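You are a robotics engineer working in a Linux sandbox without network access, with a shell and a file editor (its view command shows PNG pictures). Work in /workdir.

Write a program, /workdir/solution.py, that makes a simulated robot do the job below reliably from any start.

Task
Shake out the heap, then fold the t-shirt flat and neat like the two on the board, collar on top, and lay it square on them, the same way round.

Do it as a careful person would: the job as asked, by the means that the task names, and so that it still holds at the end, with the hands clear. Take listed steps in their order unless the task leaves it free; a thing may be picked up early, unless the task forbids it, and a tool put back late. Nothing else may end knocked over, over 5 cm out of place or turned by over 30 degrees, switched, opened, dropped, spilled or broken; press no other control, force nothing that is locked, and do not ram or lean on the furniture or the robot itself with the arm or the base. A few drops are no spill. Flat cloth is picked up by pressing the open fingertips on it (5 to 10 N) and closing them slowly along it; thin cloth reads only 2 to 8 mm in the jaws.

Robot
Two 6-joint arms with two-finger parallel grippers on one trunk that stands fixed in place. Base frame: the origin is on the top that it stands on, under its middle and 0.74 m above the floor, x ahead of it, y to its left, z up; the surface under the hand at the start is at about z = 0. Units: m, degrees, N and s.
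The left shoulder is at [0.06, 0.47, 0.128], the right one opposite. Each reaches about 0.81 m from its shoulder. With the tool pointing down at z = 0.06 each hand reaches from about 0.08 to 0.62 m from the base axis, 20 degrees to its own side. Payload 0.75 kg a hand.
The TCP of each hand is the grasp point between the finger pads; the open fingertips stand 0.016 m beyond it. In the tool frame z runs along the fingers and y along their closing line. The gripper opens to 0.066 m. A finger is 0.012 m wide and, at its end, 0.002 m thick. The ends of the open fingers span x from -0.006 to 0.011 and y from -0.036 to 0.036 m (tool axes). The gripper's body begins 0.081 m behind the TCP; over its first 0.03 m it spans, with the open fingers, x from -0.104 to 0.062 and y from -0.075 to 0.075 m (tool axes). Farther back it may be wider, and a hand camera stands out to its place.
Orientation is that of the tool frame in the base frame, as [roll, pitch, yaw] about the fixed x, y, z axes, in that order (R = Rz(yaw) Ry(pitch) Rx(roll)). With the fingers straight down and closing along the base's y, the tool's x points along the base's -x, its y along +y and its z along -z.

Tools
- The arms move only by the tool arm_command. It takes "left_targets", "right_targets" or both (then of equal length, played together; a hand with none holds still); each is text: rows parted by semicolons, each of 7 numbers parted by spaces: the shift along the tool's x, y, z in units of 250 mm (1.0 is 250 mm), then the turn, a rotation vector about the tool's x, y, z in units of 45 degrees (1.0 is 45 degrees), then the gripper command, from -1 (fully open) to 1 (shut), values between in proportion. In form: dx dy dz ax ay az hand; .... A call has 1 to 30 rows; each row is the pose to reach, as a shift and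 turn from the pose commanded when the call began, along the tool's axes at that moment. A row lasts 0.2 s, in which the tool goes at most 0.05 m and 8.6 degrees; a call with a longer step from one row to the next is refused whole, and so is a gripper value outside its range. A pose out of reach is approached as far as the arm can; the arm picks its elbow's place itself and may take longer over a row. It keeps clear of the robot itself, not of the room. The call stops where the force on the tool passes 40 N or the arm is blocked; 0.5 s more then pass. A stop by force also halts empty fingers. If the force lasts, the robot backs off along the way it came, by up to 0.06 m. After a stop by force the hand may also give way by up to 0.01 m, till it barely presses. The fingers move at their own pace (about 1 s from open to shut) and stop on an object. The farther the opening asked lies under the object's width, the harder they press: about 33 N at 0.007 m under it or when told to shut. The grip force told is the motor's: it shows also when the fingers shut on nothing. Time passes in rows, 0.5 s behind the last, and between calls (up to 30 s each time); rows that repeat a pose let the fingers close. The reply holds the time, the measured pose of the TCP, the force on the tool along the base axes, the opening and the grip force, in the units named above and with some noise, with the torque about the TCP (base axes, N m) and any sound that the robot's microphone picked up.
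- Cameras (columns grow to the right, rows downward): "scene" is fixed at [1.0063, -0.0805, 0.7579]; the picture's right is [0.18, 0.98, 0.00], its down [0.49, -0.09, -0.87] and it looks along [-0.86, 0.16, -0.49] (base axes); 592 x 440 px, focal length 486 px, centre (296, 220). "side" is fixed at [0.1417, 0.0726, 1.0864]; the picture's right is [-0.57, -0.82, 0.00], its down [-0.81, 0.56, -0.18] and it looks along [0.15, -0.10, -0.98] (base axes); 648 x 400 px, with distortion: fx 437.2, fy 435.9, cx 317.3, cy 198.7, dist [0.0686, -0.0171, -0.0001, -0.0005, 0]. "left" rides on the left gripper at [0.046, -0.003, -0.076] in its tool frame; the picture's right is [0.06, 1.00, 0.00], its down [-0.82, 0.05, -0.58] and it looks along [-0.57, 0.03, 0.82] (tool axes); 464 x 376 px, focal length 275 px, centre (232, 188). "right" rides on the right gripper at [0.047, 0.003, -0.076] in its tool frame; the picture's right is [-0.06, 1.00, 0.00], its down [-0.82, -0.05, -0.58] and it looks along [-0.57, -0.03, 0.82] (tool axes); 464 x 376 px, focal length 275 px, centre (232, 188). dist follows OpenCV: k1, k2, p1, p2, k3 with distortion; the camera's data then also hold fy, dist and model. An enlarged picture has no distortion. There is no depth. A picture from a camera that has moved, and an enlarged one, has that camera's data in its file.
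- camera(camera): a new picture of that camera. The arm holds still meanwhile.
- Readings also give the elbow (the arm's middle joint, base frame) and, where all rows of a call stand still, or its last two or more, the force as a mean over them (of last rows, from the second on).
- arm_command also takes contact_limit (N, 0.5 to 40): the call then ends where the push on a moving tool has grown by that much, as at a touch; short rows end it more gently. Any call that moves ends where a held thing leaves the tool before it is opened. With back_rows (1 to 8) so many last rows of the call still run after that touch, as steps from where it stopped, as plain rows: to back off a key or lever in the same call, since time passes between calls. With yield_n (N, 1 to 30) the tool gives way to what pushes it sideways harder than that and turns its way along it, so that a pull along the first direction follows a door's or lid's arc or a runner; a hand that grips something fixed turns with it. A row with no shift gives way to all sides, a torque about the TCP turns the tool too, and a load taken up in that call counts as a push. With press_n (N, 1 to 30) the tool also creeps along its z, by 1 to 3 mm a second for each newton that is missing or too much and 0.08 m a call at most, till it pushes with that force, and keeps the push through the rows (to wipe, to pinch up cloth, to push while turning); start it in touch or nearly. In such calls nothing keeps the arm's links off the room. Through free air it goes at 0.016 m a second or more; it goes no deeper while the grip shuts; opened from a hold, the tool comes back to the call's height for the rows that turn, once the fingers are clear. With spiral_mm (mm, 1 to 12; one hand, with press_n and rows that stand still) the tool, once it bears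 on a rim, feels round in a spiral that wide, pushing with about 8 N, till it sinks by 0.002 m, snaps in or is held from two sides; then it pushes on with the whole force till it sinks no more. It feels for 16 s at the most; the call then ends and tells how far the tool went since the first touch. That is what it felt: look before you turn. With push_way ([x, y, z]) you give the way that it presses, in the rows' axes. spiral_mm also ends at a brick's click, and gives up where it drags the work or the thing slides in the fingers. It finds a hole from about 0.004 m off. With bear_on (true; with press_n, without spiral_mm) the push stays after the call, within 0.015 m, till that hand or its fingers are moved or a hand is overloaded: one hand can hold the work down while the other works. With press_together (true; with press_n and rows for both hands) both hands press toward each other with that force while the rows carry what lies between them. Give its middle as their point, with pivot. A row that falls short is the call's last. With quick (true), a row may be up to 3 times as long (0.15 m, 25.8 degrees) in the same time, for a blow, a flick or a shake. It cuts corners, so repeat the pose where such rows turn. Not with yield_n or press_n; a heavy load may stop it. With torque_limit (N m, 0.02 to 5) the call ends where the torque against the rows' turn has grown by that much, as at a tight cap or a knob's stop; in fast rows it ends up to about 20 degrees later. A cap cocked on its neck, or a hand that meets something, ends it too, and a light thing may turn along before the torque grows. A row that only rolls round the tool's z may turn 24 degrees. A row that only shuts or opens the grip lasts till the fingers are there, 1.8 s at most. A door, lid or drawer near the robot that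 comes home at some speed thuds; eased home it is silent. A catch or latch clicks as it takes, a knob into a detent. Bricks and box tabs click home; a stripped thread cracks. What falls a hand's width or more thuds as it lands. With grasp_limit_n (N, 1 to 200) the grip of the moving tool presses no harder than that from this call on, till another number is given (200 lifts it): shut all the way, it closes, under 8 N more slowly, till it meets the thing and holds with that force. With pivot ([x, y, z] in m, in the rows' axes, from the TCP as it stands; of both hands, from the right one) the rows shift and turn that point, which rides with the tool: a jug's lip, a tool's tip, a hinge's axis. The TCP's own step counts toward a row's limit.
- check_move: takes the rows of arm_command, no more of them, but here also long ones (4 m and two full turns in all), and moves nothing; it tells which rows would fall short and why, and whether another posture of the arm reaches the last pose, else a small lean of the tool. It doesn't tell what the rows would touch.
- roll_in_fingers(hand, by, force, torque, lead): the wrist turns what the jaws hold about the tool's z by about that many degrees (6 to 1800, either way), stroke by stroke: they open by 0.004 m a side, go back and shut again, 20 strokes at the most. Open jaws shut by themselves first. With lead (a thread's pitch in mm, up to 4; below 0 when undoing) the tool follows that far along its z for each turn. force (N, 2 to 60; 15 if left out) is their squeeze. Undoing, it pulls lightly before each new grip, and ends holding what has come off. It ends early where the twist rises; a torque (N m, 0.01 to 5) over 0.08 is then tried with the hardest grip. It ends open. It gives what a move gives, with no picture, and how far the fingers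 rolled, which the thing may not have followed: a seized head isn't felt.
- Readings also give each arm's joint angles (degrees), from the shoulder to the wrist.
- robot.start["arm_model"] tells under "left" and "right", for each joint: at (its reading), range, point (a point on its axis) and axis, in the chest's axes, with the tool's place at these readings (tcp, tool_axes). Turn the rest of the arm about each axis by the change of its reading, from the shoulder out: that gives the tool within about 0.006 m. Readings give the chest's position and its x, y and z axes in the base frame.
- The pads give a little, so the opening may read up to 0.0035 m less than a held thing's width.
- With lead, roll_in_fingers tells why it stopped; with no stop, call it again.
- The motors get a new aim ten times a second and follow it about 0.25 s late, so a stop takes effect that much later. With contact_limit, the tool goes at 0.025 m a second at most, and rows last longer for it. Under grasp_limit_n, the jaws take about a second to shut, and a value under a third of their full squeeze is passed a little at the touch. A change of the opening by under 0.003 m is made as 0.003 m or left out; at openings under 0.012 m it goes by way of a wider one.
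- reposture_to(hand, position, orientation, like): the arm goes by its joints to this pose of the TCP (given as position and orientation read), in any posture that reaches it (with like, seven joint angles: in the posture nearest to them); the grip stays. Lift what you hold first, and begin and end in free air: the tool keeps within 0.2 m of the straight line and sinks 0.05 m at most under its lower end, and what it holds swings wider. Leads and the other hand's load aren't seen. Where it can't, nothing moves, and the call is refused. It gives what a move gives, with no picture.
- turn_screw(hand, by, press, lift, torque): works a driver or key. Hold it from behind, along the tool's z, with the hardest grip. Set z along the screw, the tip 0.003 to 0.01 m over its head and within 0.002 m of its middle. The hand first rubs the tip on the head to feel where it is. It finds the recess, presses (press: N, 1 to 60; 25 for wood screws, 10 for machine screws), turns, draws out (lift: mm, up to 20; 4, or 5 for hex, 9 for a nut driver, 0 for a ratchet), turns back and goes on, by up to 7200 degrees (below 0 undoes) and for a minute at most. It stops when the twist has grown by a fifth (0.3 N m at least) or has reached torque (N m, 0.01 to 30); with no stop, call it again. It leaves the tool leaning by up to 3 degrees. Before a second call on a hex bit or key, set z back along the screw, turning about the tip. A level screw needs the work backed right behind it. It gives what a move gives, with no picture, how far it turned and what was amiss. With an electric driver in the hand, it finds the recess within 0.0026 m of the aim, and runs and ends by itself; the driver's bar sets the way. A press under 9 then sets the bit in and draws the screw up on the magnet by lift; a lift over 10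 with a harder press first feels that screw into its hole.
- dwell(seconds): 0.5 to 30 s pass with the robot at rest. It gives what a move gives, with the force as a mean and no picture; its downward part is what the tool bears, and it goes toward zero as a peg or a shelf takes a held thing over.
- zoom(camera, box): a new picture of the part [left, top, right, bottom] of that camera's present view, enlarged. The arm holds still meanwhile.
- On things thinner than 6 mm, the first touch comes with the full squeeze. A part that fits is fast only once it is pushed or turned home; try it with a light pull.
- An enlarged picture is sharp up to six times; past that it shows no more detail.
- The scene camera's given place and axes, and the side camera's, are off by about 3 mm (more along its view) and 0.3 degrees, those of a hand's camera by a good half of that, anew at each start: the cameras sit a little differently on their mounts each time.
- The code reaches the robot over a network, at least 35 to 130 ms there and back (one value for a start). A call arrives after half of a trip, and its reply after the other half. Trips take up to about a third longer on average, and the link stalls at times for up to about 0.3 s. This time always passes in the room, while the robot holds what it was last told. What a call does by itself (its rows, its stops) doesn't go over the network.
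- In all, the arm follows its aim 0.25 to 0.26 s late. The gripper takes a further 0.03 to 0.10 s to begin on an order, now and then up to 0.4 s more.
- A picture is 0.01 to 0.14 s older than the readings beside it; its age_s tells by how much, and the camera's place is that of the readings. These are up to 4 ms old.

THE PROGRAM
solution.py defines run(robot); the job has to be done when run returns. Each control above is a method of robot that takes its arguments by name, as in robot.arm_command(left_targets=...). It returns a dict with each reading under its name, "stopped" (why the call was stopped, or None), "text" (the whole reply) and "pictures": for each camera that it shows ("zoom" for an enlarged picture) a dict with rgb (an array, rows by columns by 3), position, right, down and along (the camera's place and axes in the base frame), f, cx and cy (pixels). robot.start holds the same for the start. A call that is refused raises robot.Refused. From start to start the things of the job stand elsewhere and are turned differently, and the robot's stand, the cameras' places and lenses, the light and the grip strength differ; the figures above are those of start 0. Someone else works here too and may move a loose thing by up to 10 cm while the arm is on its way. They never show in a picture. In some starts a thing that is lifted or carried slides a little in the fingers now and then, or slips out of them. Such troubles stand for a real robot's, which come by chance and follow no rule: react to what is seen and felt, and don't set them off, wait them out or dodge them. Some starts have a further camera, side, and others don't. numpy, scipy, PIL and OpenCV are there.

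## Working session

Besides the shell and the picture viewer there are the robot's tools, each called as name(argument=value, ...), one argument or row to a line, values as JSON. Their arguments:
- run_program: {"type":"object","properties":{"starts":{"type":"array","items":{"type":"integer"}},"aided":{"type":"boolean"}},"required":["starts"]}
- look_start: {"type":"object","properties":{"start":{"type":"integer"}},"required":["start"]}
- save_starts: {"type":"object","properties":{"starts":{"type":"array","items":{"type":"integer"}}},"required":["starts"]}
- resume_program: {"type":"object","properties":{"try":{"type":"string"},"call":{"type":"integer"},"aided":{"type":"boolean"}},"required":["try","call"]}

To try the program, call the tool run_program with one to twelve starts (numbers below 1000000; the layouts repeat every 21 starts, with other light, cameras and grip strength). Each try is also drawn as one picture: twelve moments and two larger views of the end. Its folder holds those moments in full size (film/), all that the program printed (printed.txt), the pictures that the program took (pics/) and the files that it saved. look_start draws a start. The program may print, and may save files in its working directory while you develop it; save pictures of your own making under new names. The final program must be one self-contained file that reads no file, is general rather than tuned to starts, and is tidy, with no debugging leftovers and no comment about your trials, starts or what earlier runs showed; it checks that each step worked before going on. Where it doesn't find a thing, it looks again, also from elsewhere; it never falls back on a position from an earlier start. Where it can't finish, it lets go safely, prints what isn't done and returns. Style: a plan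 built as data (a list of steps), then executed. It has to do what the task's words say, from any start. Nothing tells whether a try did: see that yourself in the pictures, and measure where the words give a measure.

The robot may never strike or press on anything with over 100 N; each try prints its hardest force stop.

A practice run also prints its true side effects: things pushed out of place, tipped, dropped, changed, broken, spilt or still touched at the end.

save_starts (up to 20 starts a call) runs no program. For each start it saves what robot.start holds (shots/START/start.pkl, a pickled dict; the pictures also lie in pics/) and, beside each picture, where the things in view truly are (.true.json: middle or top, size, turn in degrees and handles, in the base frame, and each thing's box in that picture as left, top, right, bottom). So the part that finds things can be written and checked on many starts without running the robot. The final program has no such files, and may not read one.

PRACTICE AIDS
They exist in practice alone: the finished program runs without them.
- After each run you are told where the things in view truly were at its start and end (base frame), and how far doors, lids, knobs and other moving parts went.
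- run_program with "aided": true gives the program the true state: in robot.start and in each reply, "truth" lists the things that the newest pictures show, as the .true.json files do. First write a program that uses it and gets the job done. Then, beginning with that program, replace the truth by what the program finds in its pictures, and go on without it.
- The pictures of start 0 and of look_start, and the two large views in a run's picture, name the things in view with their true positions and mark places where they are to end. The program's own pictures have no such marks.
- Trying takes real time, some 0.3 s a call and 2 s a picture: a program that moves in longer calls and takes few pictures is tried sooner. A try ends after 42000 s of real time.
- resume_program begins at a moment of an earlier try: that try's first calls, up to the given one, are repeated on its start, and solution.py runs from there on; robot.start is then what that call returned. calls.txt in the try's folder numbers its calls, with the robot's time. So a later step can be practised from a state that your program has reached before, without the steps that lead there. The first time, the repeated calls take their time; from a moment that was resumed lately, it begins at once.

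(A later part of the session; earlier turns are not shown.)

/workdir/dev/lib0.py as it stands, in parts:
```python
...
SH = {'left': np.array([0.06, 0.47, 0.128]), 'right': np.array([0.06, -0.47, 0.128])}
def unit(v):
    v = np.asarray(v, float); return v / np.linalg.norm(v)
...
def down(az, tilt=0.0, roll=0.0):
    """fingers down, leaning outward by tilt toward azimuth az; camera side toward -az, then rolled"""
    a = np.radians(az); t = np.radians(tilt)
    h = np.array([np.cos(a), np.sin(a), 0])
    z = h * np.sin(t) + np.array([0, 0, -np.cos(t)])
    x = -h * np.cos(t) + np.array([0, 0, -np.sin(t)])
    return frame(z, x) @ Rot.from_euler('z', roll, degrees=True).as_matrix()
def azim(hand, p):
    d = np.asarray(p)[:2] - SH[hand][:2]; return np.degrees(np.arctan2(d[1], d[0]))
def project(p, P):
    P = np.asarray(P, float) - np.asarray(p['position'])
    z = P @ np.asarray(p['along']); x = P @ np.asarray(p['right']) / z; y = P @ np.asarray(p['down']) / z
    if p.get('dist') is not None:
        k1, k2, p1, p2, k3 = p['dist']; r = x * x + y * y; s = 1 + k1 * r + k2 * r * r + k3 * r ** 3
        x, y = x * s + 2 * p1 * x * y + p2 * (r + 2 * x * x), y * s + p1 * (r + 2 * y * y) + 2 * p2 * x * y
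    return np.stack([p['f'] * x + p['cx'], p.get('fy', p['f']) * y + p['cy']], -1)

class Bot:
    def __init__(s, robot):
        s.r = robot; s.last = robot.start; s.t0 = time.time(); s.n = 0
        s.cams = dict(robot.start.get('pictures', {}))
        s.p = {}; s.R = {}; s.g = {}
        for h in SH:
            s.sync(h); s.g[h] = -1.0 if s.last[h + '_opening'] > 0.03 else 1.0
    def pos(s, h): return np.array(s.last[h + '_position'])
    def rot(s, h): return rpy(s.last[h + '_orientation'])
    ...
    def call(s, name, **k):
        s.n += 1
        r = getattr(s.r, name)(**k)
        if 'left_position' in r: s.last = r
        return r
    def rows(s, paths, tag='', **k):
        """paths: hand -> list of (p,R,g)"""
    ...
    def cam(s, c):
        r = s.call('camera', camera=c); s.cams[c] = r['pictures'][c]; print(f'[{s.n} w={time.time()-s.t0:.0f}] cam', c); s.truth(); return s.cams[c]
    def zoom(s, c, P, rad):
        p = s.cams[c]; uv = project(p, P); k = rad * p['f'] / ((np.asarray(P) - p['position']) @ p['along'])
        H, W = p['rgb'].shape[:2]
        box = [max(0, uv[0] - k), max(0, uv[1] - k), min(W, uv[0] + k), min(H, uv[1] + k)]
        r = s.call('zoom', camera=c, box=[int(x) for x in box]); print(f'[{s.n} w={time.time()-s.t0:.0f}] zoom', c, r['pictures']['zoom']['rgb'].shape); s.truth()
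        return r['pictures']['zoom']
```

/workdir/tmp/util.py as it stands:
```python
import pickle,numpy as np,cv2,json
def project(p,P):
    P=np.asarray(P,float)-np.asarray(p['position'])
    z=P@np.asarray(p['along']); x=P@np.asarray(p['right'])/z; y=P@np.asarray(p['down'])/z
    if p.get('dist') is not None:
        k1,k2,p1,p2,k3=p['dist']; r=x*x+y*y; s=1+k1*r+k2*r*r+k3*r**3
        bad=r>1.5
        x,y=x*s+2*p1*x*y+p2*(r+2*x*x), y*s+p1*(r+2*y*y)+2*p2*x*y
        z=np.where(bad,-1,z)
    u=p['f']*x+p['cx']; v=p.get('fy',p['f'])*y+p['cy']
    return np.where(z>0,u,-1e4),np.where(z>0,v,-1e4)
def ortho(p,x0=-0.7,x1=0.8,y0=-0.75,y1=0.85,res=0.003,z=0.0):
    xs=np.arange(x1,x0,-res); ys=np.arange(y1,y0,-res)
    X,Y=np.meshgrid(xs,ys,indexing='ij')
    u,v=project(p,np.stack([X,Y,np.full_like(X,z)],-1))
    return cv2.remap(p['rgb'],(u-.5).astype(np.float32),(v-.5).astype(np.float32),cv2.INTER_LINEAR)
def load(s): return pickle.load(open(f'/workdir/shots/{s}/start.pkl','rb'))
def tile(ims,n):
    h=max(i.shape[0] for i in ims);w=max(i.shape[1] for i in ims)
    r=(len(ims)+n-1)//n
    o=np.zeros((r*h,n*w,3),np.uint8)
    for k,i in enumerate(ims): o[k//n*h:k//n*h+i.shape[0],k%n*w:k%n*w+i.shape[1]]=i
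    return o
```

View /workdir/tmp/o.png

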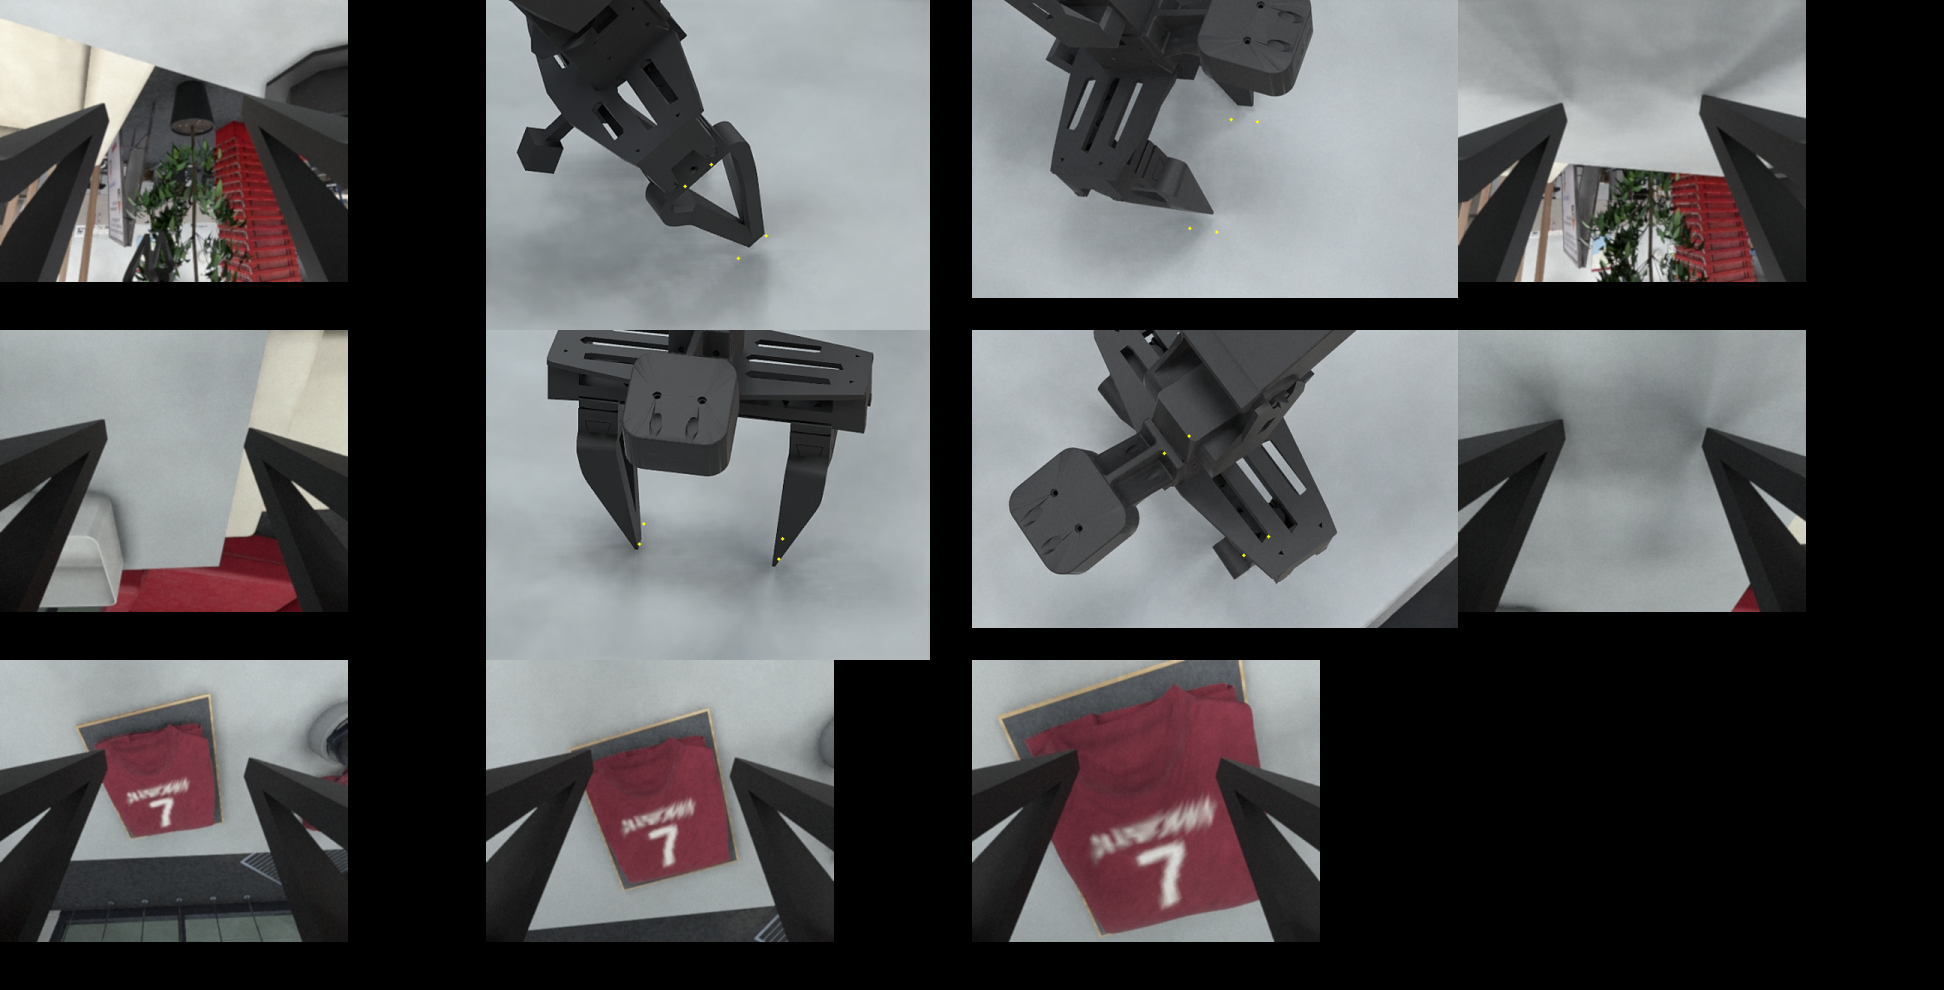

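```bash
cd /workdir/dev; python3 - <<'E'
s=open('lib0.py').read()
s=s.replace("class Bot:","""LOG = open('log.txt', 'w')
def say(*a): print(*a, file=LOG, flush=True)
def planar_ok(h, p, tilt, margin=0.012):
    r = np.linalg.norm(np.asarray(p)[:2] - SH[h][:2]) - 0.2 * np.sin(np.radians(tilt)); z = p[2] - 0.128 + 0.2 * np.cos(np.radians(tilt))
    d = np.hypot(r, z)
    if d > 0.6058 - margin or d < 0.12: return False
    a1 = np.degrees(np.arctan2(r, z) - np.arccos((0.3058 ** 2 + d * d - 0.09) / (2 * 0.3058 * d)))
    a2 = np.degrees(np.arctan2(r, z) + np.arccos((0.09 + d * d - 0.3058 ** 2) / (2 * 0.3 * d)))
    return -100 < a1 - 11.22 < 67 and 5 < 180 - tilt - a2 < 122
def min_tilt(h, p, pref=0):
    for t in sorted(range(0, 140, 2), key=lambda t: abs(t - pref)):
        if planar_ok(h, p, t): return t
    say('UNREACHABLE', h, p); return pref

class Bot:""")
s=s.replace("print(","say(").replace("say(*a, file=LOG","print(*a, file=LOG").replace("say(o, flush=True)","say(o)")
s=s.replace("        r = s.call('zoom'","        if box[2] - box[0] < 10 or box[3] - box[1] < 10: return None\n        r = s.call('zoom'")
s+='''
    def state(s, h):
        R = s.R[h]; p = s.p[h]; a = np.radians(azim(h, p)); hz = np.array([np.cos(a), np.sin(a), 0])
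        t = np.degrees(np.arctan2(R[:, 2] @ hz, -R[2, 2])); D = down(np.degrees(a), t).T @ R
        return np.array([*p, t, np.degrees(np.arctan2(D[1, 0], D[0, 0]))])
    def play(s, ways, tag='', speed=1.0, **k):
        """ways: list of {hand: (p, tilt, roll, g)} (+ 'n': rows); poses lie in the arm's plane"""
        hs = [h for h in SH if any(h in w for w in ways)]
        cur = {h: s.state(h) for h in hs}; g = {h: s.g[h] for h in hs}; out = {h: [] for h in hs}
        pose = lambda h, v: (v[:3].copy(), down(azim(h, v[:3]), v[3], v[4]))
        last = {h: (s.p[h], s.R[h]) for h in hs}
        for w in ways:
            to = {}
            for h in hs:
                to[h] = cur[h].copy()
                if h in w:
                    p, t, r, gg = (list(w[h]) + [None] * 4)[:4]
                    if p is not None: to[h][:3] = p
                    to[h][3] = min_tilt(h, to[h][:3], to[h][3] if t is None else t)
                    if r is not None: to[h][4] = r
                    if gg is not None: g[h] = gg
            n = w.get('n', 1); sp = w.get('speed', speed)
            while True:
                ok = True; seg = {}
                for h in hs:
                    seg[h] = [pose(h, cur[h] + (to[h] - cur[h]) * j / n) for j in range(1, n + 1)]
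                    for a, c in zip([last[h]] + seg[h], seg[h]):
                        if np.linalg.norm(a[0] - c[0]) > 0.048 * sp or np.degrees(Rot.from_matrix(a[1].T @ c[1]).magnitude()) > 8.3 * max(1, sp if n < 40 else 3): ok = False
                if ok: break
                n += 1
            for h in hs:
                out[h] += [(p, R, g[h]) for p, R in seg[h]]; last[h] = seg[h][-1]; cur[h] = to[h]
        if max([speed] + [w.get('speed', 0) for w in ways]) > 1: k['quick'] = True
        return s.rows(out, tag, **k)
    def T(s):
        for t in s.last.get('truth', []) or []:
            if t['name'] == 'junior t-shirt': s.tt = t
        return s.tt
    def look(s):
        s.cam('scene'); s.cam('side'); return s.T()
'''
open('lib0.py','w').write(s)
E
cat > e3.py <<'E'
def run(robot):
    b = Bot(robot)
    key = round(float(robot.start['pictures']['scene']['position'][0]), 3), round(float(robot.start['pictures']['scene']['position'][1]), 3)
    V = VARIANTS[key]; say('variant', V)
    T = b.T(); c = np.array(T['centre']); other = {'left': 'right', 'right': 'left'}
    PARK = {'left': [0.3, 0.5, 0.3], 'right': [0.25, -0.45, 0.3]}
    def pinch(h, P, cdir=None, g0=-1):
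        P = np.array([P[0], P[1], 0.024]); t = min_tilt(h, P + [0, 0, 0.1]); roll = 0
        if t == 0 and cdir is not None:
            roll = (azim(h, P) + 90 - np.degrees(np.arctan2(cdir[1], cdir[0])) + 90) % 180 - 90
        b.play([{h: (P + [0, 0, 0.13], t, roll, g0), 'speed': 2.5}, {h: (P + [0, 0, 0.02], t), 'speed': 1}, {h: (P, t), 'n': 1}], 'pinch-down')
        R = b.R[h]
        b.rows({h: [(P, R, g0)] * 4 + [(P, R, g) for g in np.linspace(g0, 1, 5)[1:]] + [(P, R, 1)] * 2}, 'pinch', press_n=7, push_way=[float(x) for x in R.T @ [0, 0, -1]])
        b.p[h] = b.pos(h) - [0, 0, 0.003]
        b.cam(h)
    def hang(h, H, extra=None):
        p = b.p[h]
        w = [{h: (p + [0, 0, 0.15], None, None)}, {h: (p * 0.4 + np.array(H) * 0.6 + [0, 0, 0.05], 70, 0), 'speed': 1.7}, {h: (H, 105, 0), 'speed': 1.7}]
        if extra: w[0].update(extra[0]); w[1].update(extra[1])
        b.play(w, 'lift')
        H = np.array(H); w = []
        for i in range(3): w += [{h: (H - [0, 0, 0.14], 100), 'speed': 3.1}, {h: (H, 105), 'speed': 3.1}]
        b.play(w + [{h: (H,), 'n': 2}], 'shake')
        T = b.look(); K = np.array(T['own_corners'] + [T['neck']])
        say('HANG dist', np.round(np.linalg.norm(K - b.pos(h), axis=1), 3), 'z', K[:, 2])
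        return K
    def rope(h, K, A, B, zend):
        L = b.pos(h)[2] - K[:, 2].min() + 0.02; A = np.array(A); B = np.array(B)
        b.play([{h: ([*A, min(L + 0.01, 0.66)], 90)}, {h: ([*B, zend], 45)}], 'rope')
        T = b.look(); return np.array(T['own_corners'] + [T['neck']])
    def airgrab(h, P):
        P = np.array(P); P[2] = max(P[2], 0.085); a = np.radians(azim(h, P)); d = np.array([np.cos(a), np.sin(a), 0])
        b.play([{h: (P - d * 0.12 + [0, 0, 0.02], 80, 0, -1), 'speed': 2.5}], 'air-pre')
        b.cam(h)
        b.play([{h: (P + d * 0.015 + [0, 0, 0.005], 80), 'n': 3}, {h: (None,), 'n': 1}, {h: (None, None, None, 1), 'n': 6}], 'air-grab')
        b.cam(h); b.look()
    def letgo(h):
        a = np.radians(azim(h, b.p[h])); d = np.array([np.cos(a), np.sin(a), 0])
        return [{h: (None, None, None, -1), 'n': 4}, {h: (b.p[h] - d * 0.1 + [0, 0, 0.04 if b.p[h][2] < 0.5 else 0], None), 'speed': 2}]
    def spread_lay(D):
        y0 = 0.08; z = 0.52
        b.play([{'left': ([0.3, y0 + D * 0.4, z], 75, 0), 'right': ([0.3, y0 - D * 0.4, z], 75, 0), 'speed': 1.5}, {'left': ([0.3, y0 + D / 2, z], 75), 'right': ([0.3, y0 - D / 2, z], 75)}], 'spread')
        b.look(); w = []
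        W = lambda x, z, t: {'left': ([x, y0 + D / 2, z], t), 'right': ([x, y0 - D / 2, z], t)}
        for i in range(2): w += [dict(W(0.3, z - 0.13, 75), speed=3), dict(W(0.3, z, 75), speed=3)]
        b.play(w + [dict(W(0.3, z, 75), n=2)], 'shake2'); b.look()
        b.play([W(0.45, 0.46, 75), W(0.36, 0.3, 60), W(0.1, 0.05, 40)], 'lay'); b.look()
        l, r = letgo('left'), letgo('right')
        b.play([{**l[0], **r[0]}, {'left': (b.p['left'] + [0, 0.02, 0.15],), 'right': (b.p['right'] + [0, -0.02, 0.15],), 'speed': 2}, {'left': (PARK['left'], 0), 'right': (PARK['right'], 0), 'speed': 3}], 'release')
        b.look(); b.zoom('side', [0.25, 0.08, 0], 0.3); b.zoom('scene', [0.25, 0.08, 0], 0.3)
    # heap
    if V['heap'] == 'top':
        P = np.array([c[0], c[1] - 0.005, V['z']])
        b.play([{'right': (P * [1, 1, 0] + [0, 0, 0.24], 0, 0), 'speed': 2.5}, {'right': (P, 0)}, {'right': (None, None, None, 1), 'n': 7}], 'heap')
        b.cam('right')
    else:
        K = np.array(T['own_corners']); k = K[V['k']]; d = unit(c[:2] - k[:2])
        b.play([{'right': ([k[0], k[1], 0.26], 0, 0), 'speed': 2.5}], 'over')
        pinch('right', k[:2] + d * 0.015, [-d[1], d[0]])
    HR, HL = [0.24, 0.0, 0.70], [0.24, 0.02, 0.70]
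    K = hang('right', HR)
    for h in ('left', 'right'):
        o = other[h]
        if V['mode'] == 'table':
            if h == 'left': K = rope(o, K, [0.3, 0.12], [0.15, -0.22], 0.2)
            else: K = rope(o, K, [0.2, -0.06], [0.25, 0.3], 0.25)
            i = np.argmax(np.linalg.norm(K - b.pos(o), axis=1)); d = unit((b.pos(o) - K[i])[:2]); say('tip', i)
            L = np.linalg.norm(K[i] - b.pos(o))
            pinch(h, K[i][:2] + d * 0.02, [-d[1], d[0]] if V['across'] else d)
        else:
            i = np.argmin(K[:, 2]); L = np.linalg.norm(K[i] - b.pos(o))
            if V['mode'] == 'pair' and h == 'right':
                j = np.argmin(np.linalg.norm(K[:4] - b.pos(o), axis=1)); i = j ^ 1; L = np.linalg.norm(K[i] - b.pos(o)) + 0.02
            elif V['mode'] == 'pair':
                i = min(V['pair'], key=lambda i: K[i, 2])
            say('tip', i, L)
            airgrab(h, K[i] + [0, 0, 0.025])
        if h == 'left':
            b.play(letgo('right'), 'letgo')
            K = hang('left', HL, [{'right': (b.p['right'] + [0, -0.1, 0],)}, {'right': ([0.2, -0.3, 0.3], 60, 0)}])
    spread_lay(min(L - 0.03, 0.58))
    print('done', V, b.T()['lies_open'])
E
python3 - <<'E'
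import pickle
vs=[(0,dict(heap='top',z=.095,mode='table',across=1)),(1,dict(heap='top',z=.11,mode='table',across=0)),(4,dict(heap='top',z=.08,mode='table',across=1)),(9,dict(heap='edge',k=3,mode='table',across=1)),
(8,dict(heap='top',z=.095,mode='air')),(12,dict(heap='top',z=.11,mode='air')),(14,dict(heap='edge',k=2,mode='air')),(16,dict(heap='edge',k=2,mode='air')),
(17,dict(heap='top',z=.1,mode='pair',pair=[0,1])),(18,dict(heap='top',z=.1,mode='pair',pair=[2,3])),(20,dict(heap='edge',k=3,mode='pair',pair=[0,1])),(22,dict(heap='edge',k=2,mode='pair',pair=[2,3]))]
V={}
for s,v in vs:
    p=pickle.load(open(f'../shots/{s}/start.pkl','rb'))['pictures']['scene']['position']; V[round(float(p[0]),3),round(float(p[1]),3)]=v
open('../solution.py','w').write(open('lib0.py').read()+'VARIANTS = '+repr(V)+'\n'+open('e3.py').read())
print([s for s,v in vs])
E
cat > dry.py <<'E'
# kinematic dry run: checks limits only
import sys,pickle,json,runpy,numpy as np,os
from scipy.spatial.transform import Rotation as Rot
class Dry:
    Refused=Exception
    def __init__(s,n):
        s.start=pickle.load(open(f'/workdir/shots/{n}/start.pkl','rb')); s.start['truth']=json.load(open(f'/workdir/shots/{n}/pics/000_scene.true.json'))['things']; s.s=dict(s.start); s.g={'left':-1,'right':-1}
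    def out(s,**k):
        t=s.s['truth'][0]
        hs=[h for h in s.g if s.g[h]>0]
        if hs:
            p=np.array(s.s[hs[0]+'_position']); t['own_corners']=[[p[0],p[1]+(.0 if p[2]>.6 else .3*(1 if hs[0]=='right' else -1)),max(0,p[2]-d)] for d in (.02,.36,.4,.6)]; t['neck']=[p[0],p[1],max(0,p[2]-.3)]
        return dict(s.s,**k)
    def arm_command(s,left_targets=None,right_targets=None,quick=False,**k):
        for h,t in(('left',left_targets),('right',right_targets)):
            if t is None: continue
            r=np.array([[float(x) for x in q.split()] for q in t.split(';')]); assert len(r)<=30
            P=np.vstack([[0,0,0],r[:,:3]*.25]); R=Rot.from_rotvec(np.vstack([[0,0,0],r[:,3:6]*np.pi/4])); m=3 if quick else 1
            assert np.linalg.norm(np.diff(P,axis=0),axis=1).max()<=.05*m,'step'; assert np.degrees((R[:-1].inv()*R[1:]).magnitude()).max()<=8.6*m,'turn'
            R0=Rot.from_euler('xyz',s.s[h+'_orientation'],degrees=True)
            s.s[h+'_position']=np.round(s.s[h+'_position']+R0.apply(P[-1]),4).tolist(); s.s[h+'_orientation']=(R0*R[-1]).as_euler('xyz',degrees=True).tolist(); s.g[h]=r[-1,6]
        s.s['time_s']+=.2*len(r)+.6
        return s.out()
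    def camera(s,camera): return s.out()
    def zoom(s,camera,box): return s.out(pictures={'zoom':s.start['pictures'][camera]})
os.chdir('/workdir/tmp')
for n in sys.argv[1:]:
    d=Dry(n); runpy.run_path('/workdir/solution.py')['run'](d); print(n,d.s['time_s'],[l for l in open('log.txt') if 'UNREACH' in l])
E
python3 dry.py 0 1 9 8 14 17 22
```

```text
[0, 1, 4, 9, 8, 12, 14, 16, 17, 18, 20, 22]
done {'heap': 'top', 'z': 0.095, 'mode': 'table', 'across': 1} 0.17
0 45.4 ['UNREACHABLE right [0.3  0.12 0.63]\n']
done {'heap': 'top', 'z': 0.11, 'mode': 'table', 'across': 0} 0.17
1 45.599999999999994 ['UNREACHABLE right [0.3  0.12 0.63]\n']
done {'heap': 'edge', 'k': 3, 'mode': 'table', 'across': 1} 0.17
9 48.800000000000004 ['UNREACHABLE right [0.3  0.12 0.63]\n']
done {'heap': 'top', 'z': 0.095, 'mode': 'air'} 0.17
8 37.4 []
done {'heap': 'edge', 'k': 2, 'mode': 'air'} 0.17
14 40.2 []
done {'heap': 'top', 'z': 0.1, 'mode': 'pair', 'pair': [0, 1]} 0.17
17 34.800000000000004 []
done {'heap': 'edge', 'k': 2, 'mode': 'pair', 'pair': [2, 3]} 0.17
22 37.6 []
```

```bash
cd /workdir; sed -i 's/rope(o, K, \[0.3, 0.12\]/rope(o, K, [0.27, 0.06]/' dev/e3.py solution.py; python3 dev/dry.py 0
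```

```text
done {'heap': 'top', 'z': 0.095, 'mode': 'table', 'across': 1} 0.17
0 44.99999999999999 []
```

run_program(
  starts=[0,1,4,9,8,12,14,16,17,18,20,22],
  aided=true,
)

```text
start 0: the program ran to its end; ended at 69 s after 37 calls; force stops 0; side effects: none; picture: runs/006_start0/film.png
truly, at the start (base frame, m): junior t-shirt middle [-0.008, -0.164, 0.035], its own corners (two of the hem, then the upper outer ends) [[-0.068, -0.217, 0.002], [-0.027, -0.151, 0.001], [0.073, -0.221, 0.001], [-0.102, -0.155, 0.003]], the middle of its top edge [0.094, -0.136, 0.002], 17% lying open; shirt tub middle [0.428, -0.277, 0.045], turned 36.0 degrees
truly, at the end (base frame, m): junior t-shirt middle [0.151, 0.096, 0.016], its own corners (two of the hem, then the upper outer ends) [[0.122, -0.099, 0.015], [0.175, -0.103, 0.002], [0.107, 0.245, 0.027], [0.291, 0.168, 0.002]], the middle of its top edge [0.06, 0.266, 0.03], 32% lying open; shirt tub middle [0.428, -0.277, 0.045], turned 36.0 degrees
done {'heap': 'top', 'z': 0.095, 'mode': 'table', 'across': 1} 0.32

start 1: the program ran to its end; ended at 51 s after 37 calls; force stops 1, the hardest at 55 N; side effects: none; picture: runs/006_start1/film.png
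truly, at the start (base frame, m): junior t-shirt middle [0.027, -0.199, 0.035], its own corners (two of the hem, then the upper outer ends) [[-0.033, -0.253, 0.002], [0.008, -0.186, 0.001], [0.109, -0.256, 0.001], [-0.067, -0.19, 0.003]], the middle of its top edge [0.13, -0.172, 0.002], 17% lying open; shirt tub middle [0.446, -0.274, 0.045], turned 38.0 degrees
truly, at the end (base frame, m): junior t-shirt middle [0.471, 0.192, -0.16], its own corners (two of the hem, then the upper outer ends) [[0.603, 0.16, -0.148], [0.588, 0.157, -0.137], [0.425, 0.129, -0.168], [0.409, 0.226, -0.161]], the middle of its top edge [0.401, 0.259, -0.284], 18% lying open
done {'heap': 'top', 'z': 0.11, 'mode': 'table', 'across': 0} 0.18

start 4: the program ran to its end; ended at 55 s after 37 calls; force stops 0; side effects: shirt loose is still touched; picture: runs/006_start4/film.png
truly, at the start (base frame, m): junior t-shirt middle [-0.041, -0.155, 0.035], its own corners (two of the hem, then the upper outer ends) [[0.019, -0.101, 0.002], [-0.022, -0.167, 0.001], [-0.123, -0.097, 0.001], [0.053, -0.164, 0.003]], the middle of its top edge [-0.144, -0.182, 0.002], 17% lying open; shirt tub middle [0.355, -0.306, 0.045], turned 42.0 degrees
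truly, at the end (base frame, m): junior t-shirt middle [0.038, 0.297, 0.034], its own corners (two of the hem, then the upper outer ends) [[0.029, 0.361, 0.097], [0.059, 0.31, 0.043], [-0.009, 0.455, 0.115], [0.165, 0.308, 0.007]], the middle of its top edge [0.057, 0.352, 0.002], 26% lying open; shirt tub middle [0.355, -0.306, 0.045], turned 42.0 degrees
done {'heap': 'top', 'z': 0.08, 'mode': 'table', 'across': 1} 0.26

start 9: the program ran to its end; ended at 61 s after 39 calls; force stops 0; side effects: shirt loose on the floor; picture: runs/006_start9/film.png
truly, at the start (base frame, m): junior t-shirt middle [-0.041, -0.155, 0.035], its own corners (two of the hem, then the upper outer ends) [[0.019, -0.101, 0.002], [-0.022, -0.167, 0.001], [-0.123, -0.097, 0.001], [0.053, -0.164, 0.003]], the middle of its top edge [-0.144, -0.182, 0.002], 17% lying open; shirt tub middle [0.372, -0.26, 0.045], turned 42.0 degrees
truly, at the end (base frame, m): junior t-shirt middle [0.244, 0.577, -0.714], its own corners (two of the hem, then the upper outer ends) [[0.189, 0.696, -0.738], [0.24, 0.681, -0.726], [0.191, 0.547, -0.716], [0.269, 0.455, -0.739]], the middle of its top edge [0.163, 0.601, -0.73], 20% lying open; shirt tub middle [0.372, -0.26, 0.045], turned 42.0 degrees
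done {'heap': 'edge', 'k': 3, 'mode': 'table', 'across': 1} 0.2

start 8: the program ran to its end; ended at 58 s after 37 calls; force stops 0; side effects: shirt loose on the floor; picture: runs/006_start8/film.png
truly, at the start (base frame, m): junior t-shirt middle [0.027, -0.199, 0.035], its own corners (two of the hem, then the upper outer ends) [[-0.033, -0.253, 0.002], [0.008, -0.186, 0.001], [0.109, -0.256, 0.001], [-0.067, -0.19, 0.003]], the middle of its top edge [0.13, -0.172, 0.002], 17% lying open; shirt tub middle [0.458, -0.271, 0.045], turned 57.0 degrees
truly, at the end (base frame, m): junior t-shirt middle [0.302, 0.415, -0.712], its own corners (two of the hem, then the upper outer ends) [[0.381, 0.442, -0.738], [0.192, 0.45, -0.736], [0.344, 0.364, -0.677], [0.338, 0.509, -0.714]], the middle of its top edge [0.394, 0.348, -0.711], 18% lying open; shirt tub middle [0.458, -0.271, 0.045], turned 57.0 degrees
done {'heap': 'top', 'z': 0.095, 'mode': 'air'} 0.18

start 12: the program ran to its end; ended at 55 s after 37 calls; force stops 0; side effects: none; picture: runs/006_start12/film.png
truly, at the start (base frame, m): junior t-shirt middle [-0.041, -0.155, 0.035], its own corners (two of the hem, then the upper outer ends) [[0.019, -0.101, 0.002], [-0.022, -0.167, 0.001], [-0.123, -0.097, 0.001], [0.053, -0.164, 0.003]], the middle of its top edge [-0.144, -0.182, 0.002], 17% lying open; shirt tub middle [0.362, -0.221, 0.045], turned 53.0 degrees
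truly, at the end (base frame, m): junior t-shirt middle [0.15, 0.109, 0.016], its own corners (two of the hem, then the upper outer ends) [[0.083, -0.152, 0.002], [0.278, -0.008, 0.007], [0.166, 0.332, 0.001], [0.238, 0.13, 0.001]], the middle of its top edge [0.111, 0.273, 0.018], 34% lying open; shirt tub middle [0.362, -0.221, 0.045], turned 53.0 degrees
done {'heap': 'top', 'z': 0.11, 'mode': 'air'} 0.34

start 14: the program ran to its end; ended at 56 s after 39 calls; force stops 0; side effects: shirt loose is still touched; picture: runs/006_start14/film.png
truly, at the start (base frame, m): junior t-shirt middle [0.027, -0.199, 0.035], its own corners (two of the hem, then the upper outer ends) [[-0.033, -0.253, 0.002], [0.008, -0.186, 0.001], [0.109, -0.256, 0.001], [-0.067, -0.19, 0.003]], the middle of its top edge [0.13, -0.172, 0.002], 17% lying open; shirt tub middle [0.495, -0.285, 0.045], turned 54.0 degrees
truly, at the end (base frame, m): junior t-shirt middle [0.205, 0.026, 0.018], its own corners (two of the hem, then the upper outer ends) [[0.107, -0.028, 0.01], [0.171, 0.028, 0.007], [0.332, 0.02, 0.003], [0.025, -0.094, 0.017]], the middle of its top edge [0.167, 0.07, 0.002], 25% lying open; shirt tub middle [0.495, -0.285, 0.045], turned 54.0 degrees
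done {'heap': 'edge', 'k': 2, 'mode': 'air'} 0.25

start 16: the program ran to its end; ended at 57 s after 39 calls; force stops 0; side effects: shirt loose on the floor; picture: runs/006_start16/film.png
truly, at the start (base frame, m): junior t-shirt middle [-0.041, -0.155, 0.035], its own corners (two of the hem, then the upper outer ends) [[0.019, -0.101, 0.002], [-0.022, -0.167, 0.001], [-0.123, -0.097, 0.001], [0.053, -0.164, 0.003]], the middle of its top edge [-0.144, -0.182, 0.002], 17% lying open; shirt tub middle [0.395, -0.258, 0.045], turned 40.0 degrees
truly, at the end (base frame, m): junior t-shirt middle [0.434, 0.678, -0.722], its own corners (two of the hem, then the upper outer ends) [[0.282, 0.699, -0.738], [0.452, 0.581, -0.713], [0.446, 0.892, -0.732], [0.382, 0.5, -0.739]], the middle of its top edge [0.452, 0.757, -0.738], 29% lying open; shirt tub middle [0.395, -0.258, 0.045], turned 40.0 degrees
done {'heap': 'edge', 'k': 2, 'mode': 'air'} 0.11

start 17: the program ran to its end; ended at 58 s after 37 calls; force stops 0; side effects: none; picture: runs/006_start17/film.png
truly, at the start (base frame, m): junior t-shirt middle [-0.041, -0.155, 0.035], its own corners (two of the hem, then the upper outer ends) [[0.019, -0.101, 0.002], [-0.022, -0.167, 0.001], [-0.123, -0.097, 0.001], [0.053, -0.164, 0.003]], the middle of its top edge [-0.144, -0.182, 0.002], 17% lying open; shirt tub middle [0.364, -0.245, 0.045], turned 47.0 degrees
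truly, at the end (base frame, m): junior t-shirt middle [0.2, 0.048, 0.013], its own corners (two of the hem, then the upper outer ends) [[0.096, 0.209, 0.002], [0.109, -0.035, 0.005], [0.4, -0.05, 0.026], [0.099, 0.098, 0.019]], the middle of its top edge [0.143, -0.08, 0.003], 37% lying open; shirt tub middle [0.364, -0.245, 0.045], turned 47.0 degrees
done {'heap': 'top', 'z': 0.1, 'mode': 'pair', 'pair': [0, 1]} 0.37

start 18: the program ran to its end; ended at 54 s after 37 calls; force stops 0; side effects: none; picture: runs/006_start18/film.png
truly, at the start (base frame, m): junior t-shirt middle [-0.041, -0.155, 0.035], its own corners (two of the hem, then the upper outer ends) [[0.019, -0.101, 0.002], [-0.022, -0.167, 0.001], [-0.123, -0.097, 0.001], [0.053, -0.164, 0.003]], the middle of its top edge [-0.144, -0.182, 0.002], 17% lying open; shirt tub middle [0.341, -0.228, 0.045], turned 42.0 degrees
truly, at the end (base frame, m): junior t-shirt middle [0.298, -0.177, 0.041], its own corners (two of the hem, then the upper outer ends) [[0.288, -0.131, 0.008], [0.353, -0.259, 0.022], [0.143, -0.189, 0.003], [0.418, -0.098, 0.005]], the middle of its top edge [0.286, -0.239, 0.033], 21% lying open; shirt tub middle [0.341, -0.228, 0.045], turned 42.0 degrees
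done {'heap': 'top', 'z': 0.1, 'mode': 'pair', 'pair': [2, 3]} 0.21

start 20: the program ran to its end; ended at 56 s after 39 calls; force stops 0; side effects: none; picture: runs/006_start20/film.png
truly, at the start (base frame, m): junior t-shirt middle [-0.041, -0.155, 0.035], its own corners (two of the hem, then the upper outer ends) [[0.019, -0.101, 0.002], [-0.022, -0.167, 0.001], [-0.123, -0.097, 0.001], [0.053, -0.164, 0.003]], the middle of its top edge [-0.144, -0.182, 0.002], 17% lying open; shirt tub middle [0.368, -0.259, 0.045], turned 44.0 degrees
truly, at the end (base frame, m): junior t-shirt middle [0.302, 0.118, 0.006], its own corners (two of the hem, then the upper outer ends) [[0.119, -0.074, 0.016], [0.111, 0.243, 0.015], [0.389, 0.308, -0.043], [0.455, -0.07, 0.017]], the middle of its top edge [0.431, 0.151, 0.004], 71% lying open; shirt tub middle [0.368, -0.259, 0.045], turned 44.0 degrees
done {'heap': 'edge', 'k': 3, 'mode': 'pair', 'pair': [0, 1]} 0.71

start 22: the program ran to its end; ended at 57 s after 39 calls; force stops 0; side effects: none; picture: runs/006_start22/film.png
truly, at the start (base frame, m): junior t-shirt middle [0.027, -0.199, 0.035], its own corners (two of the hem, then the upper outer ends) [[-0.033, -0.253, 0.002], [0.008, -0.186, 0.001], [0.109, -0.256, 0.001], [-0.067, -0.19, 0.003]], the middle of its top edge [0.13, -0.172, 0.002], 17% lying open; shirt tub middle [0.446, -0.274, 0.045], turned 38.0 degrees
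truly, at the end (base frame, m): junior t-shirt middle [0.127, 0.102, 0.016], its own corners (two of the hem, then the upper outer ends) [[0.065, 0.344, 0.002], [0.236, 0.138, 0.005], [0.115, -0.161, 0.001], [0.151, 0.311, 0.01]], the middle of its top edge [0.195, 0.062, 0.008], 36% lying open; shirt tub middle [0.446, -0.274, 0.045], turned 38.0 degrees
done {'heap': 'edge', 'k': 2, 'mode': 'pair', 'pair': [2, 3]} 0.36
```

```bash
cd /workdir/tmp; cat > show.py <<'E'
import sys,glob,os,re
from util import *
def sheet(run,pat,scale=.5,n=6,out='o.png',sel=None):
    ims=[]
    fs=[f for f in sorted(glob.glob(f'/workdir/runs/{run}/pics/*.png')) if re.search(pat,os.path.basename(f)) and not os.path.basename(f).startswith('000')]
    if sel: fs=[fs[i] for i in sel if i<len(fs)]
    for f in fs:
        a=cv2.resize(cv2.imread(f),None,fx=scale,fy=scale,interpolation=cv2.INTER_AREA); cv2.putText(a,run[-2:]+':'+os.path.basename(f)[:-4],(3,14),0,.45,(0,255,255),1); ims.append(a)
    return ims
if __name__=='__main__':
    pat,scale,n=sys.argv[1],float(sys.argv[2]),int(sys.argv[3]); ims=[]
    for r in sys.argv[4:]:
        ims+=sheet(r,pat,scale)
        while len(ims)%n: ims.append(np.zeros((1,1,3),np.uint8))
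    cv2.imwrite('/workdir/tmp/o.png',tile(ims,n))
E
grep -v TRUTH ../runs/006_start20/log.txt | grep -v ' cam ' | sed -E 's/ dR=\[[^]]*\]//; s/ q=.*//' | paste -sd' ' | sed 's/ \[\([0-9]* t=\)/\n[\1/g; s/  */ /g' | cut -c1-330; for s in 0 1 4 9 8 12 14 16 17 18 22; do echo S$s $(grep -E '^HANG|^tip' ../runs/006_start$s/log.txt); done; python3 show.py 'scene|zoom|left|right' .62 5 006_start20
```

```text
variant {'heap': 'edge', 'k': 3, 'mode': 'pair', 'pair': [0, 1]}
[1 t=1.6 w=4] over stop=None r cmd=[0.053, -0.164, 0.26] p=[0.0538, -0.1702, 0.2479] F=[-0.7, -5.1, -3.4] op=0.0659 gf=0.0
[2 t=4.1 w=21] pinch-down stop=None r cmd=[0.038, -0.163, 0.024] p=[0.0409, -0.1616, 0.0243] F=[0.7, 0.9, 2.8] op=0.0659 gf=0.0
[3 t=12.7 w=426] pinch stop=None r cmd=[0.038, -0.163, 0.024] p=[0.0416, -0.1614, 0.0219] F=[-1.2, -1.0, 7.6] op=0.0078 gf=11.3
[5 t=16.9 w=675] lift stop=None r cmd=[0.24, 0.0, 0.7] p=[0.2308, 0.0063, 0.6942] F=[-2.8, -5.9, -10.2] op=0.0067 gf=8.7
[6 t=20.8 w=847] shake stop=None r cmd=[0.24, 0.0, 0.7] p=[0.2311, 0.0066, 0.6931] F=[-4.5, -7.2, -11.3] op=0.0067 gf=9.0 HANG dist [0.271 0.43 0.394 0.021 0.198] z [0.423 0.275 0.304 0.69 0.5 ] tip 1 0.429745250119184
[9 t=23.0 w=925] air-pre stop=None l cmd=[0.247, 0.169, 0.32] p=[0.2503, 0.1681, 0.3228] F=[0.2, 0.7, 2.3] op=0.0659 gf=0.0
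[11 t=27.0 w=1091] air-grab stop=None l cmd=[0.318, 0.054, 0.305] p=[0.3164, 0.0527, 0.301] F=[-2.5, 1.9, 0.4] op=0.0022 gf=26.3
[15 t=29.8 w=1231] letgo stop=None r cmd=[0.204, -0.093, 0.7] p=[0.1972, -0.0905, 0.6991] F=[1.5, 3.9, 6.3] op=0.0655 gf=0.0
[16 t=33.0 w=1304] lift stop=None l cmd=[0.24, 0.02, 0.7] p=[0.2354, 0.0117, 0.6929] F=[-2.1, 6.7, -9.4] op=0.0022 gf=25.8 r cmd=[0.2, -0.3, 0.3] p=[0.2011, -0.3005, 0.307] F=[1.7, 0.3, 2.4] op=0.0655 gf=0.1
[17 t=37.2 w=1401] shake stop=None l cmd=[0.24, 0.02, 0.7] p=[0.2355, 0.01, 0.6933] F=[-2.3, 7.4, -9.9] op=0.0022 gf=26.2 HANG dist [0.309 0.03 0.34 0.496 0.456] z [0.408 0.677 0.356 0.204 0.245] tip 0 0.32945652360226635
[20 t=38.7 w=1433] air-pre stop=None r cmd=[0.263, -0.165, 0.453] p=[0.2578, -0.1677, 0.4433] F=[-2.7, -2.3, -4.0] op=0.0655 gf=0.0
[22 t=42.7 w=1529] air-grab stop=None r cmd=[0.337, -0.053, 0.438] p=[0.3327, -0.0512, 0.434] F=[-3.1, -2.9, 0.6] op=0.0015 gf=25.8
[26 t=44.7 w=1596] spread stop=None l cmd=[0.3, 0.23, 0.52] p=[0.2973, 0.2258, 0.5145] F=[2.0, -1.3, 4.4] op=0.0022 gf=25.9 r cmd=[0.3, -0.07, 0.52] p=[0.2933, -0.065, 0.5166] F=[2.1, 4.2, 4.4] op=0.0015 gf=25.8
[29 t=47.1 w=1673] shake2 stop=None l cmd=[0.3, 0.23, 0.52] p=[0.3015, 0.2339, 0.508] F=[-1.7, 1.3, -5.1] op=0.0022 gf=25.9 r cmd=[0.3, -0.07, 0.52] p=[0.2948, -0.0723, 0.5115] F=[-3.7, -3.1, -6.1] op=0.0015 gf=26.4
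[32 t=51.4 w=1836] lay stop=None l cmd=[0.1, 0.23, 0.05] p=[0.108, 0.2302, 0.047] F=[0.4, -0.8, 3.0] op=0.0022 gf=25.9 r cmd=[0.1, -0.07, 0.05] p=[0.1023, -0.0725, 0.0505] F=[0.8, 0.5, 3.2] op=0.0007 gf=25.7
[35 t=55.7 w=1930] release stop=None l cmd=[0.3, 0.5, 0.3] p=[0.294, 0.4945, 0.297] F=[-2.6, -0.4, -3.1] op=0.0659 gf=0.0 r cmd=[0.25, -0.45, 0.3] p=[0.2428, -0.4544, 0.2973] F=[-1.9, -0.7, -4.1] op=0.0659 gf=0.1 [38 w=1937] zoom side (398, 648, 3) [39 w=1939] zoom scene (440, 592, 3)
S0 HANG dist [0.239 0.177 0.247 0.278 0.235] z [0.457 0.533 0.456 0.43 0.496] tip 2 HANG dist [0.426 0.348 0.021 0.221 0.024] z [0.26 0.359 0.682 0.465 0.706] tip 0
S1 HANG dist [0.231 0.186 0.257 0.286 0.242] z [0.473 0.525 0.458 0.425 0.492] tip 2 HANG dist [0.112 0.087 0.071 0.087 0.012] z [0.002 0.003 0.001 0.004 0.045] tip 0
S4 HANG dist [0.169 0.097 0.261 0.243 0.232] z [0.571 0.607 0.454 0.46 0.465] tip 2 HANG dist [0.054 0.085 0.022 0.093 0.07 ] z [0.016 0.017 0.046 0.008 0.002] tip 3
S9 HANG dist [0.2 0.317 0.303 0.021 0.152] z [0.5 0.386 0.409 0.693 0.556] tip 2 HANG dist [0.192 0.076 0.02 0.305 0.138] z [0.004 0.008 0.038 0.016 0.002] tip 0
S8 HANG dist [0.231 0.178 0.242 0.265 0.218] z [0.46 0.512 0.47 0.424 0.502] tip 3 0.2652581007245584 HANG dist [0.362 0.529 0.492 0.015 0.243] z [0.342 0.176 0.213 0.7 0.466] tip 1 0.5286696889362961
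S12 HANG dist [0.227 0.208 0.276 0.288 0.245] z [0.5 0.488 0.418 0.418 0.447] tip 2 0.2756334341113212 HANG dist [0.437 0.322 0.035 0.197 0.012] z [0.252 0.375 0.659 0.489 0.694] tip 0 0.4371845033850125
S14 HANG dist [0.124 0.062 0.006 0.362 0.182] z [0.57 0.639 0.694 0.338 0.511] tip 3 0.36206698275319166 HANG dist [0.697 0.69 0.698 0.717 0.698] z [0.01 0.007 0.003 0.017 0.002] tip 4 0.6975745981613722
S16 HANG dist [0.189 0.124 0.019 0.43 0.257] z [0.547 0.583 0.709 0.265 0.447] tip 3 0.43033462561127933 HANG dist [0.151 0.093 0.265 0.028 0.119] z [0.542 0.644 0.59 0.668 0.694] tip 0 0.1508654035887618
S17 HANG dist [0.206 0.193 0.278 0.269 0.244] z [0.503 0.508 0.416 0.44 0.451] tip 0 0.2782888607184988 HANG dist [0.02 0.239 0.492 0.08 0.286] z [0.677 0.462 0.202 0.626 0.409] tip 1 0.25905256744072
S18 HANG dist [0.226 0.176 0.239 0.269 0.22 ] z [0.498 0.537 0.469 0.445 0.488] tip 3 0.2685020111656522 HANG dist [0.373 0.544 0.508 0.037 0.276] z [0.332 0.153 0.186 0.675 0.418] tip 2 0.5276251668308024
S22 HANG dist [0.461 0.287 0.022 0.446 0.226] z [0.237 0.411 0.693 0.253 0.478] tip 3 0.4607850475004588 HANG dist [0.03 0.243 0.459 0.02 0.209] z [0.665 0.482 0.237 0.694 0.489] tip 2 0.4787428909530916
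```

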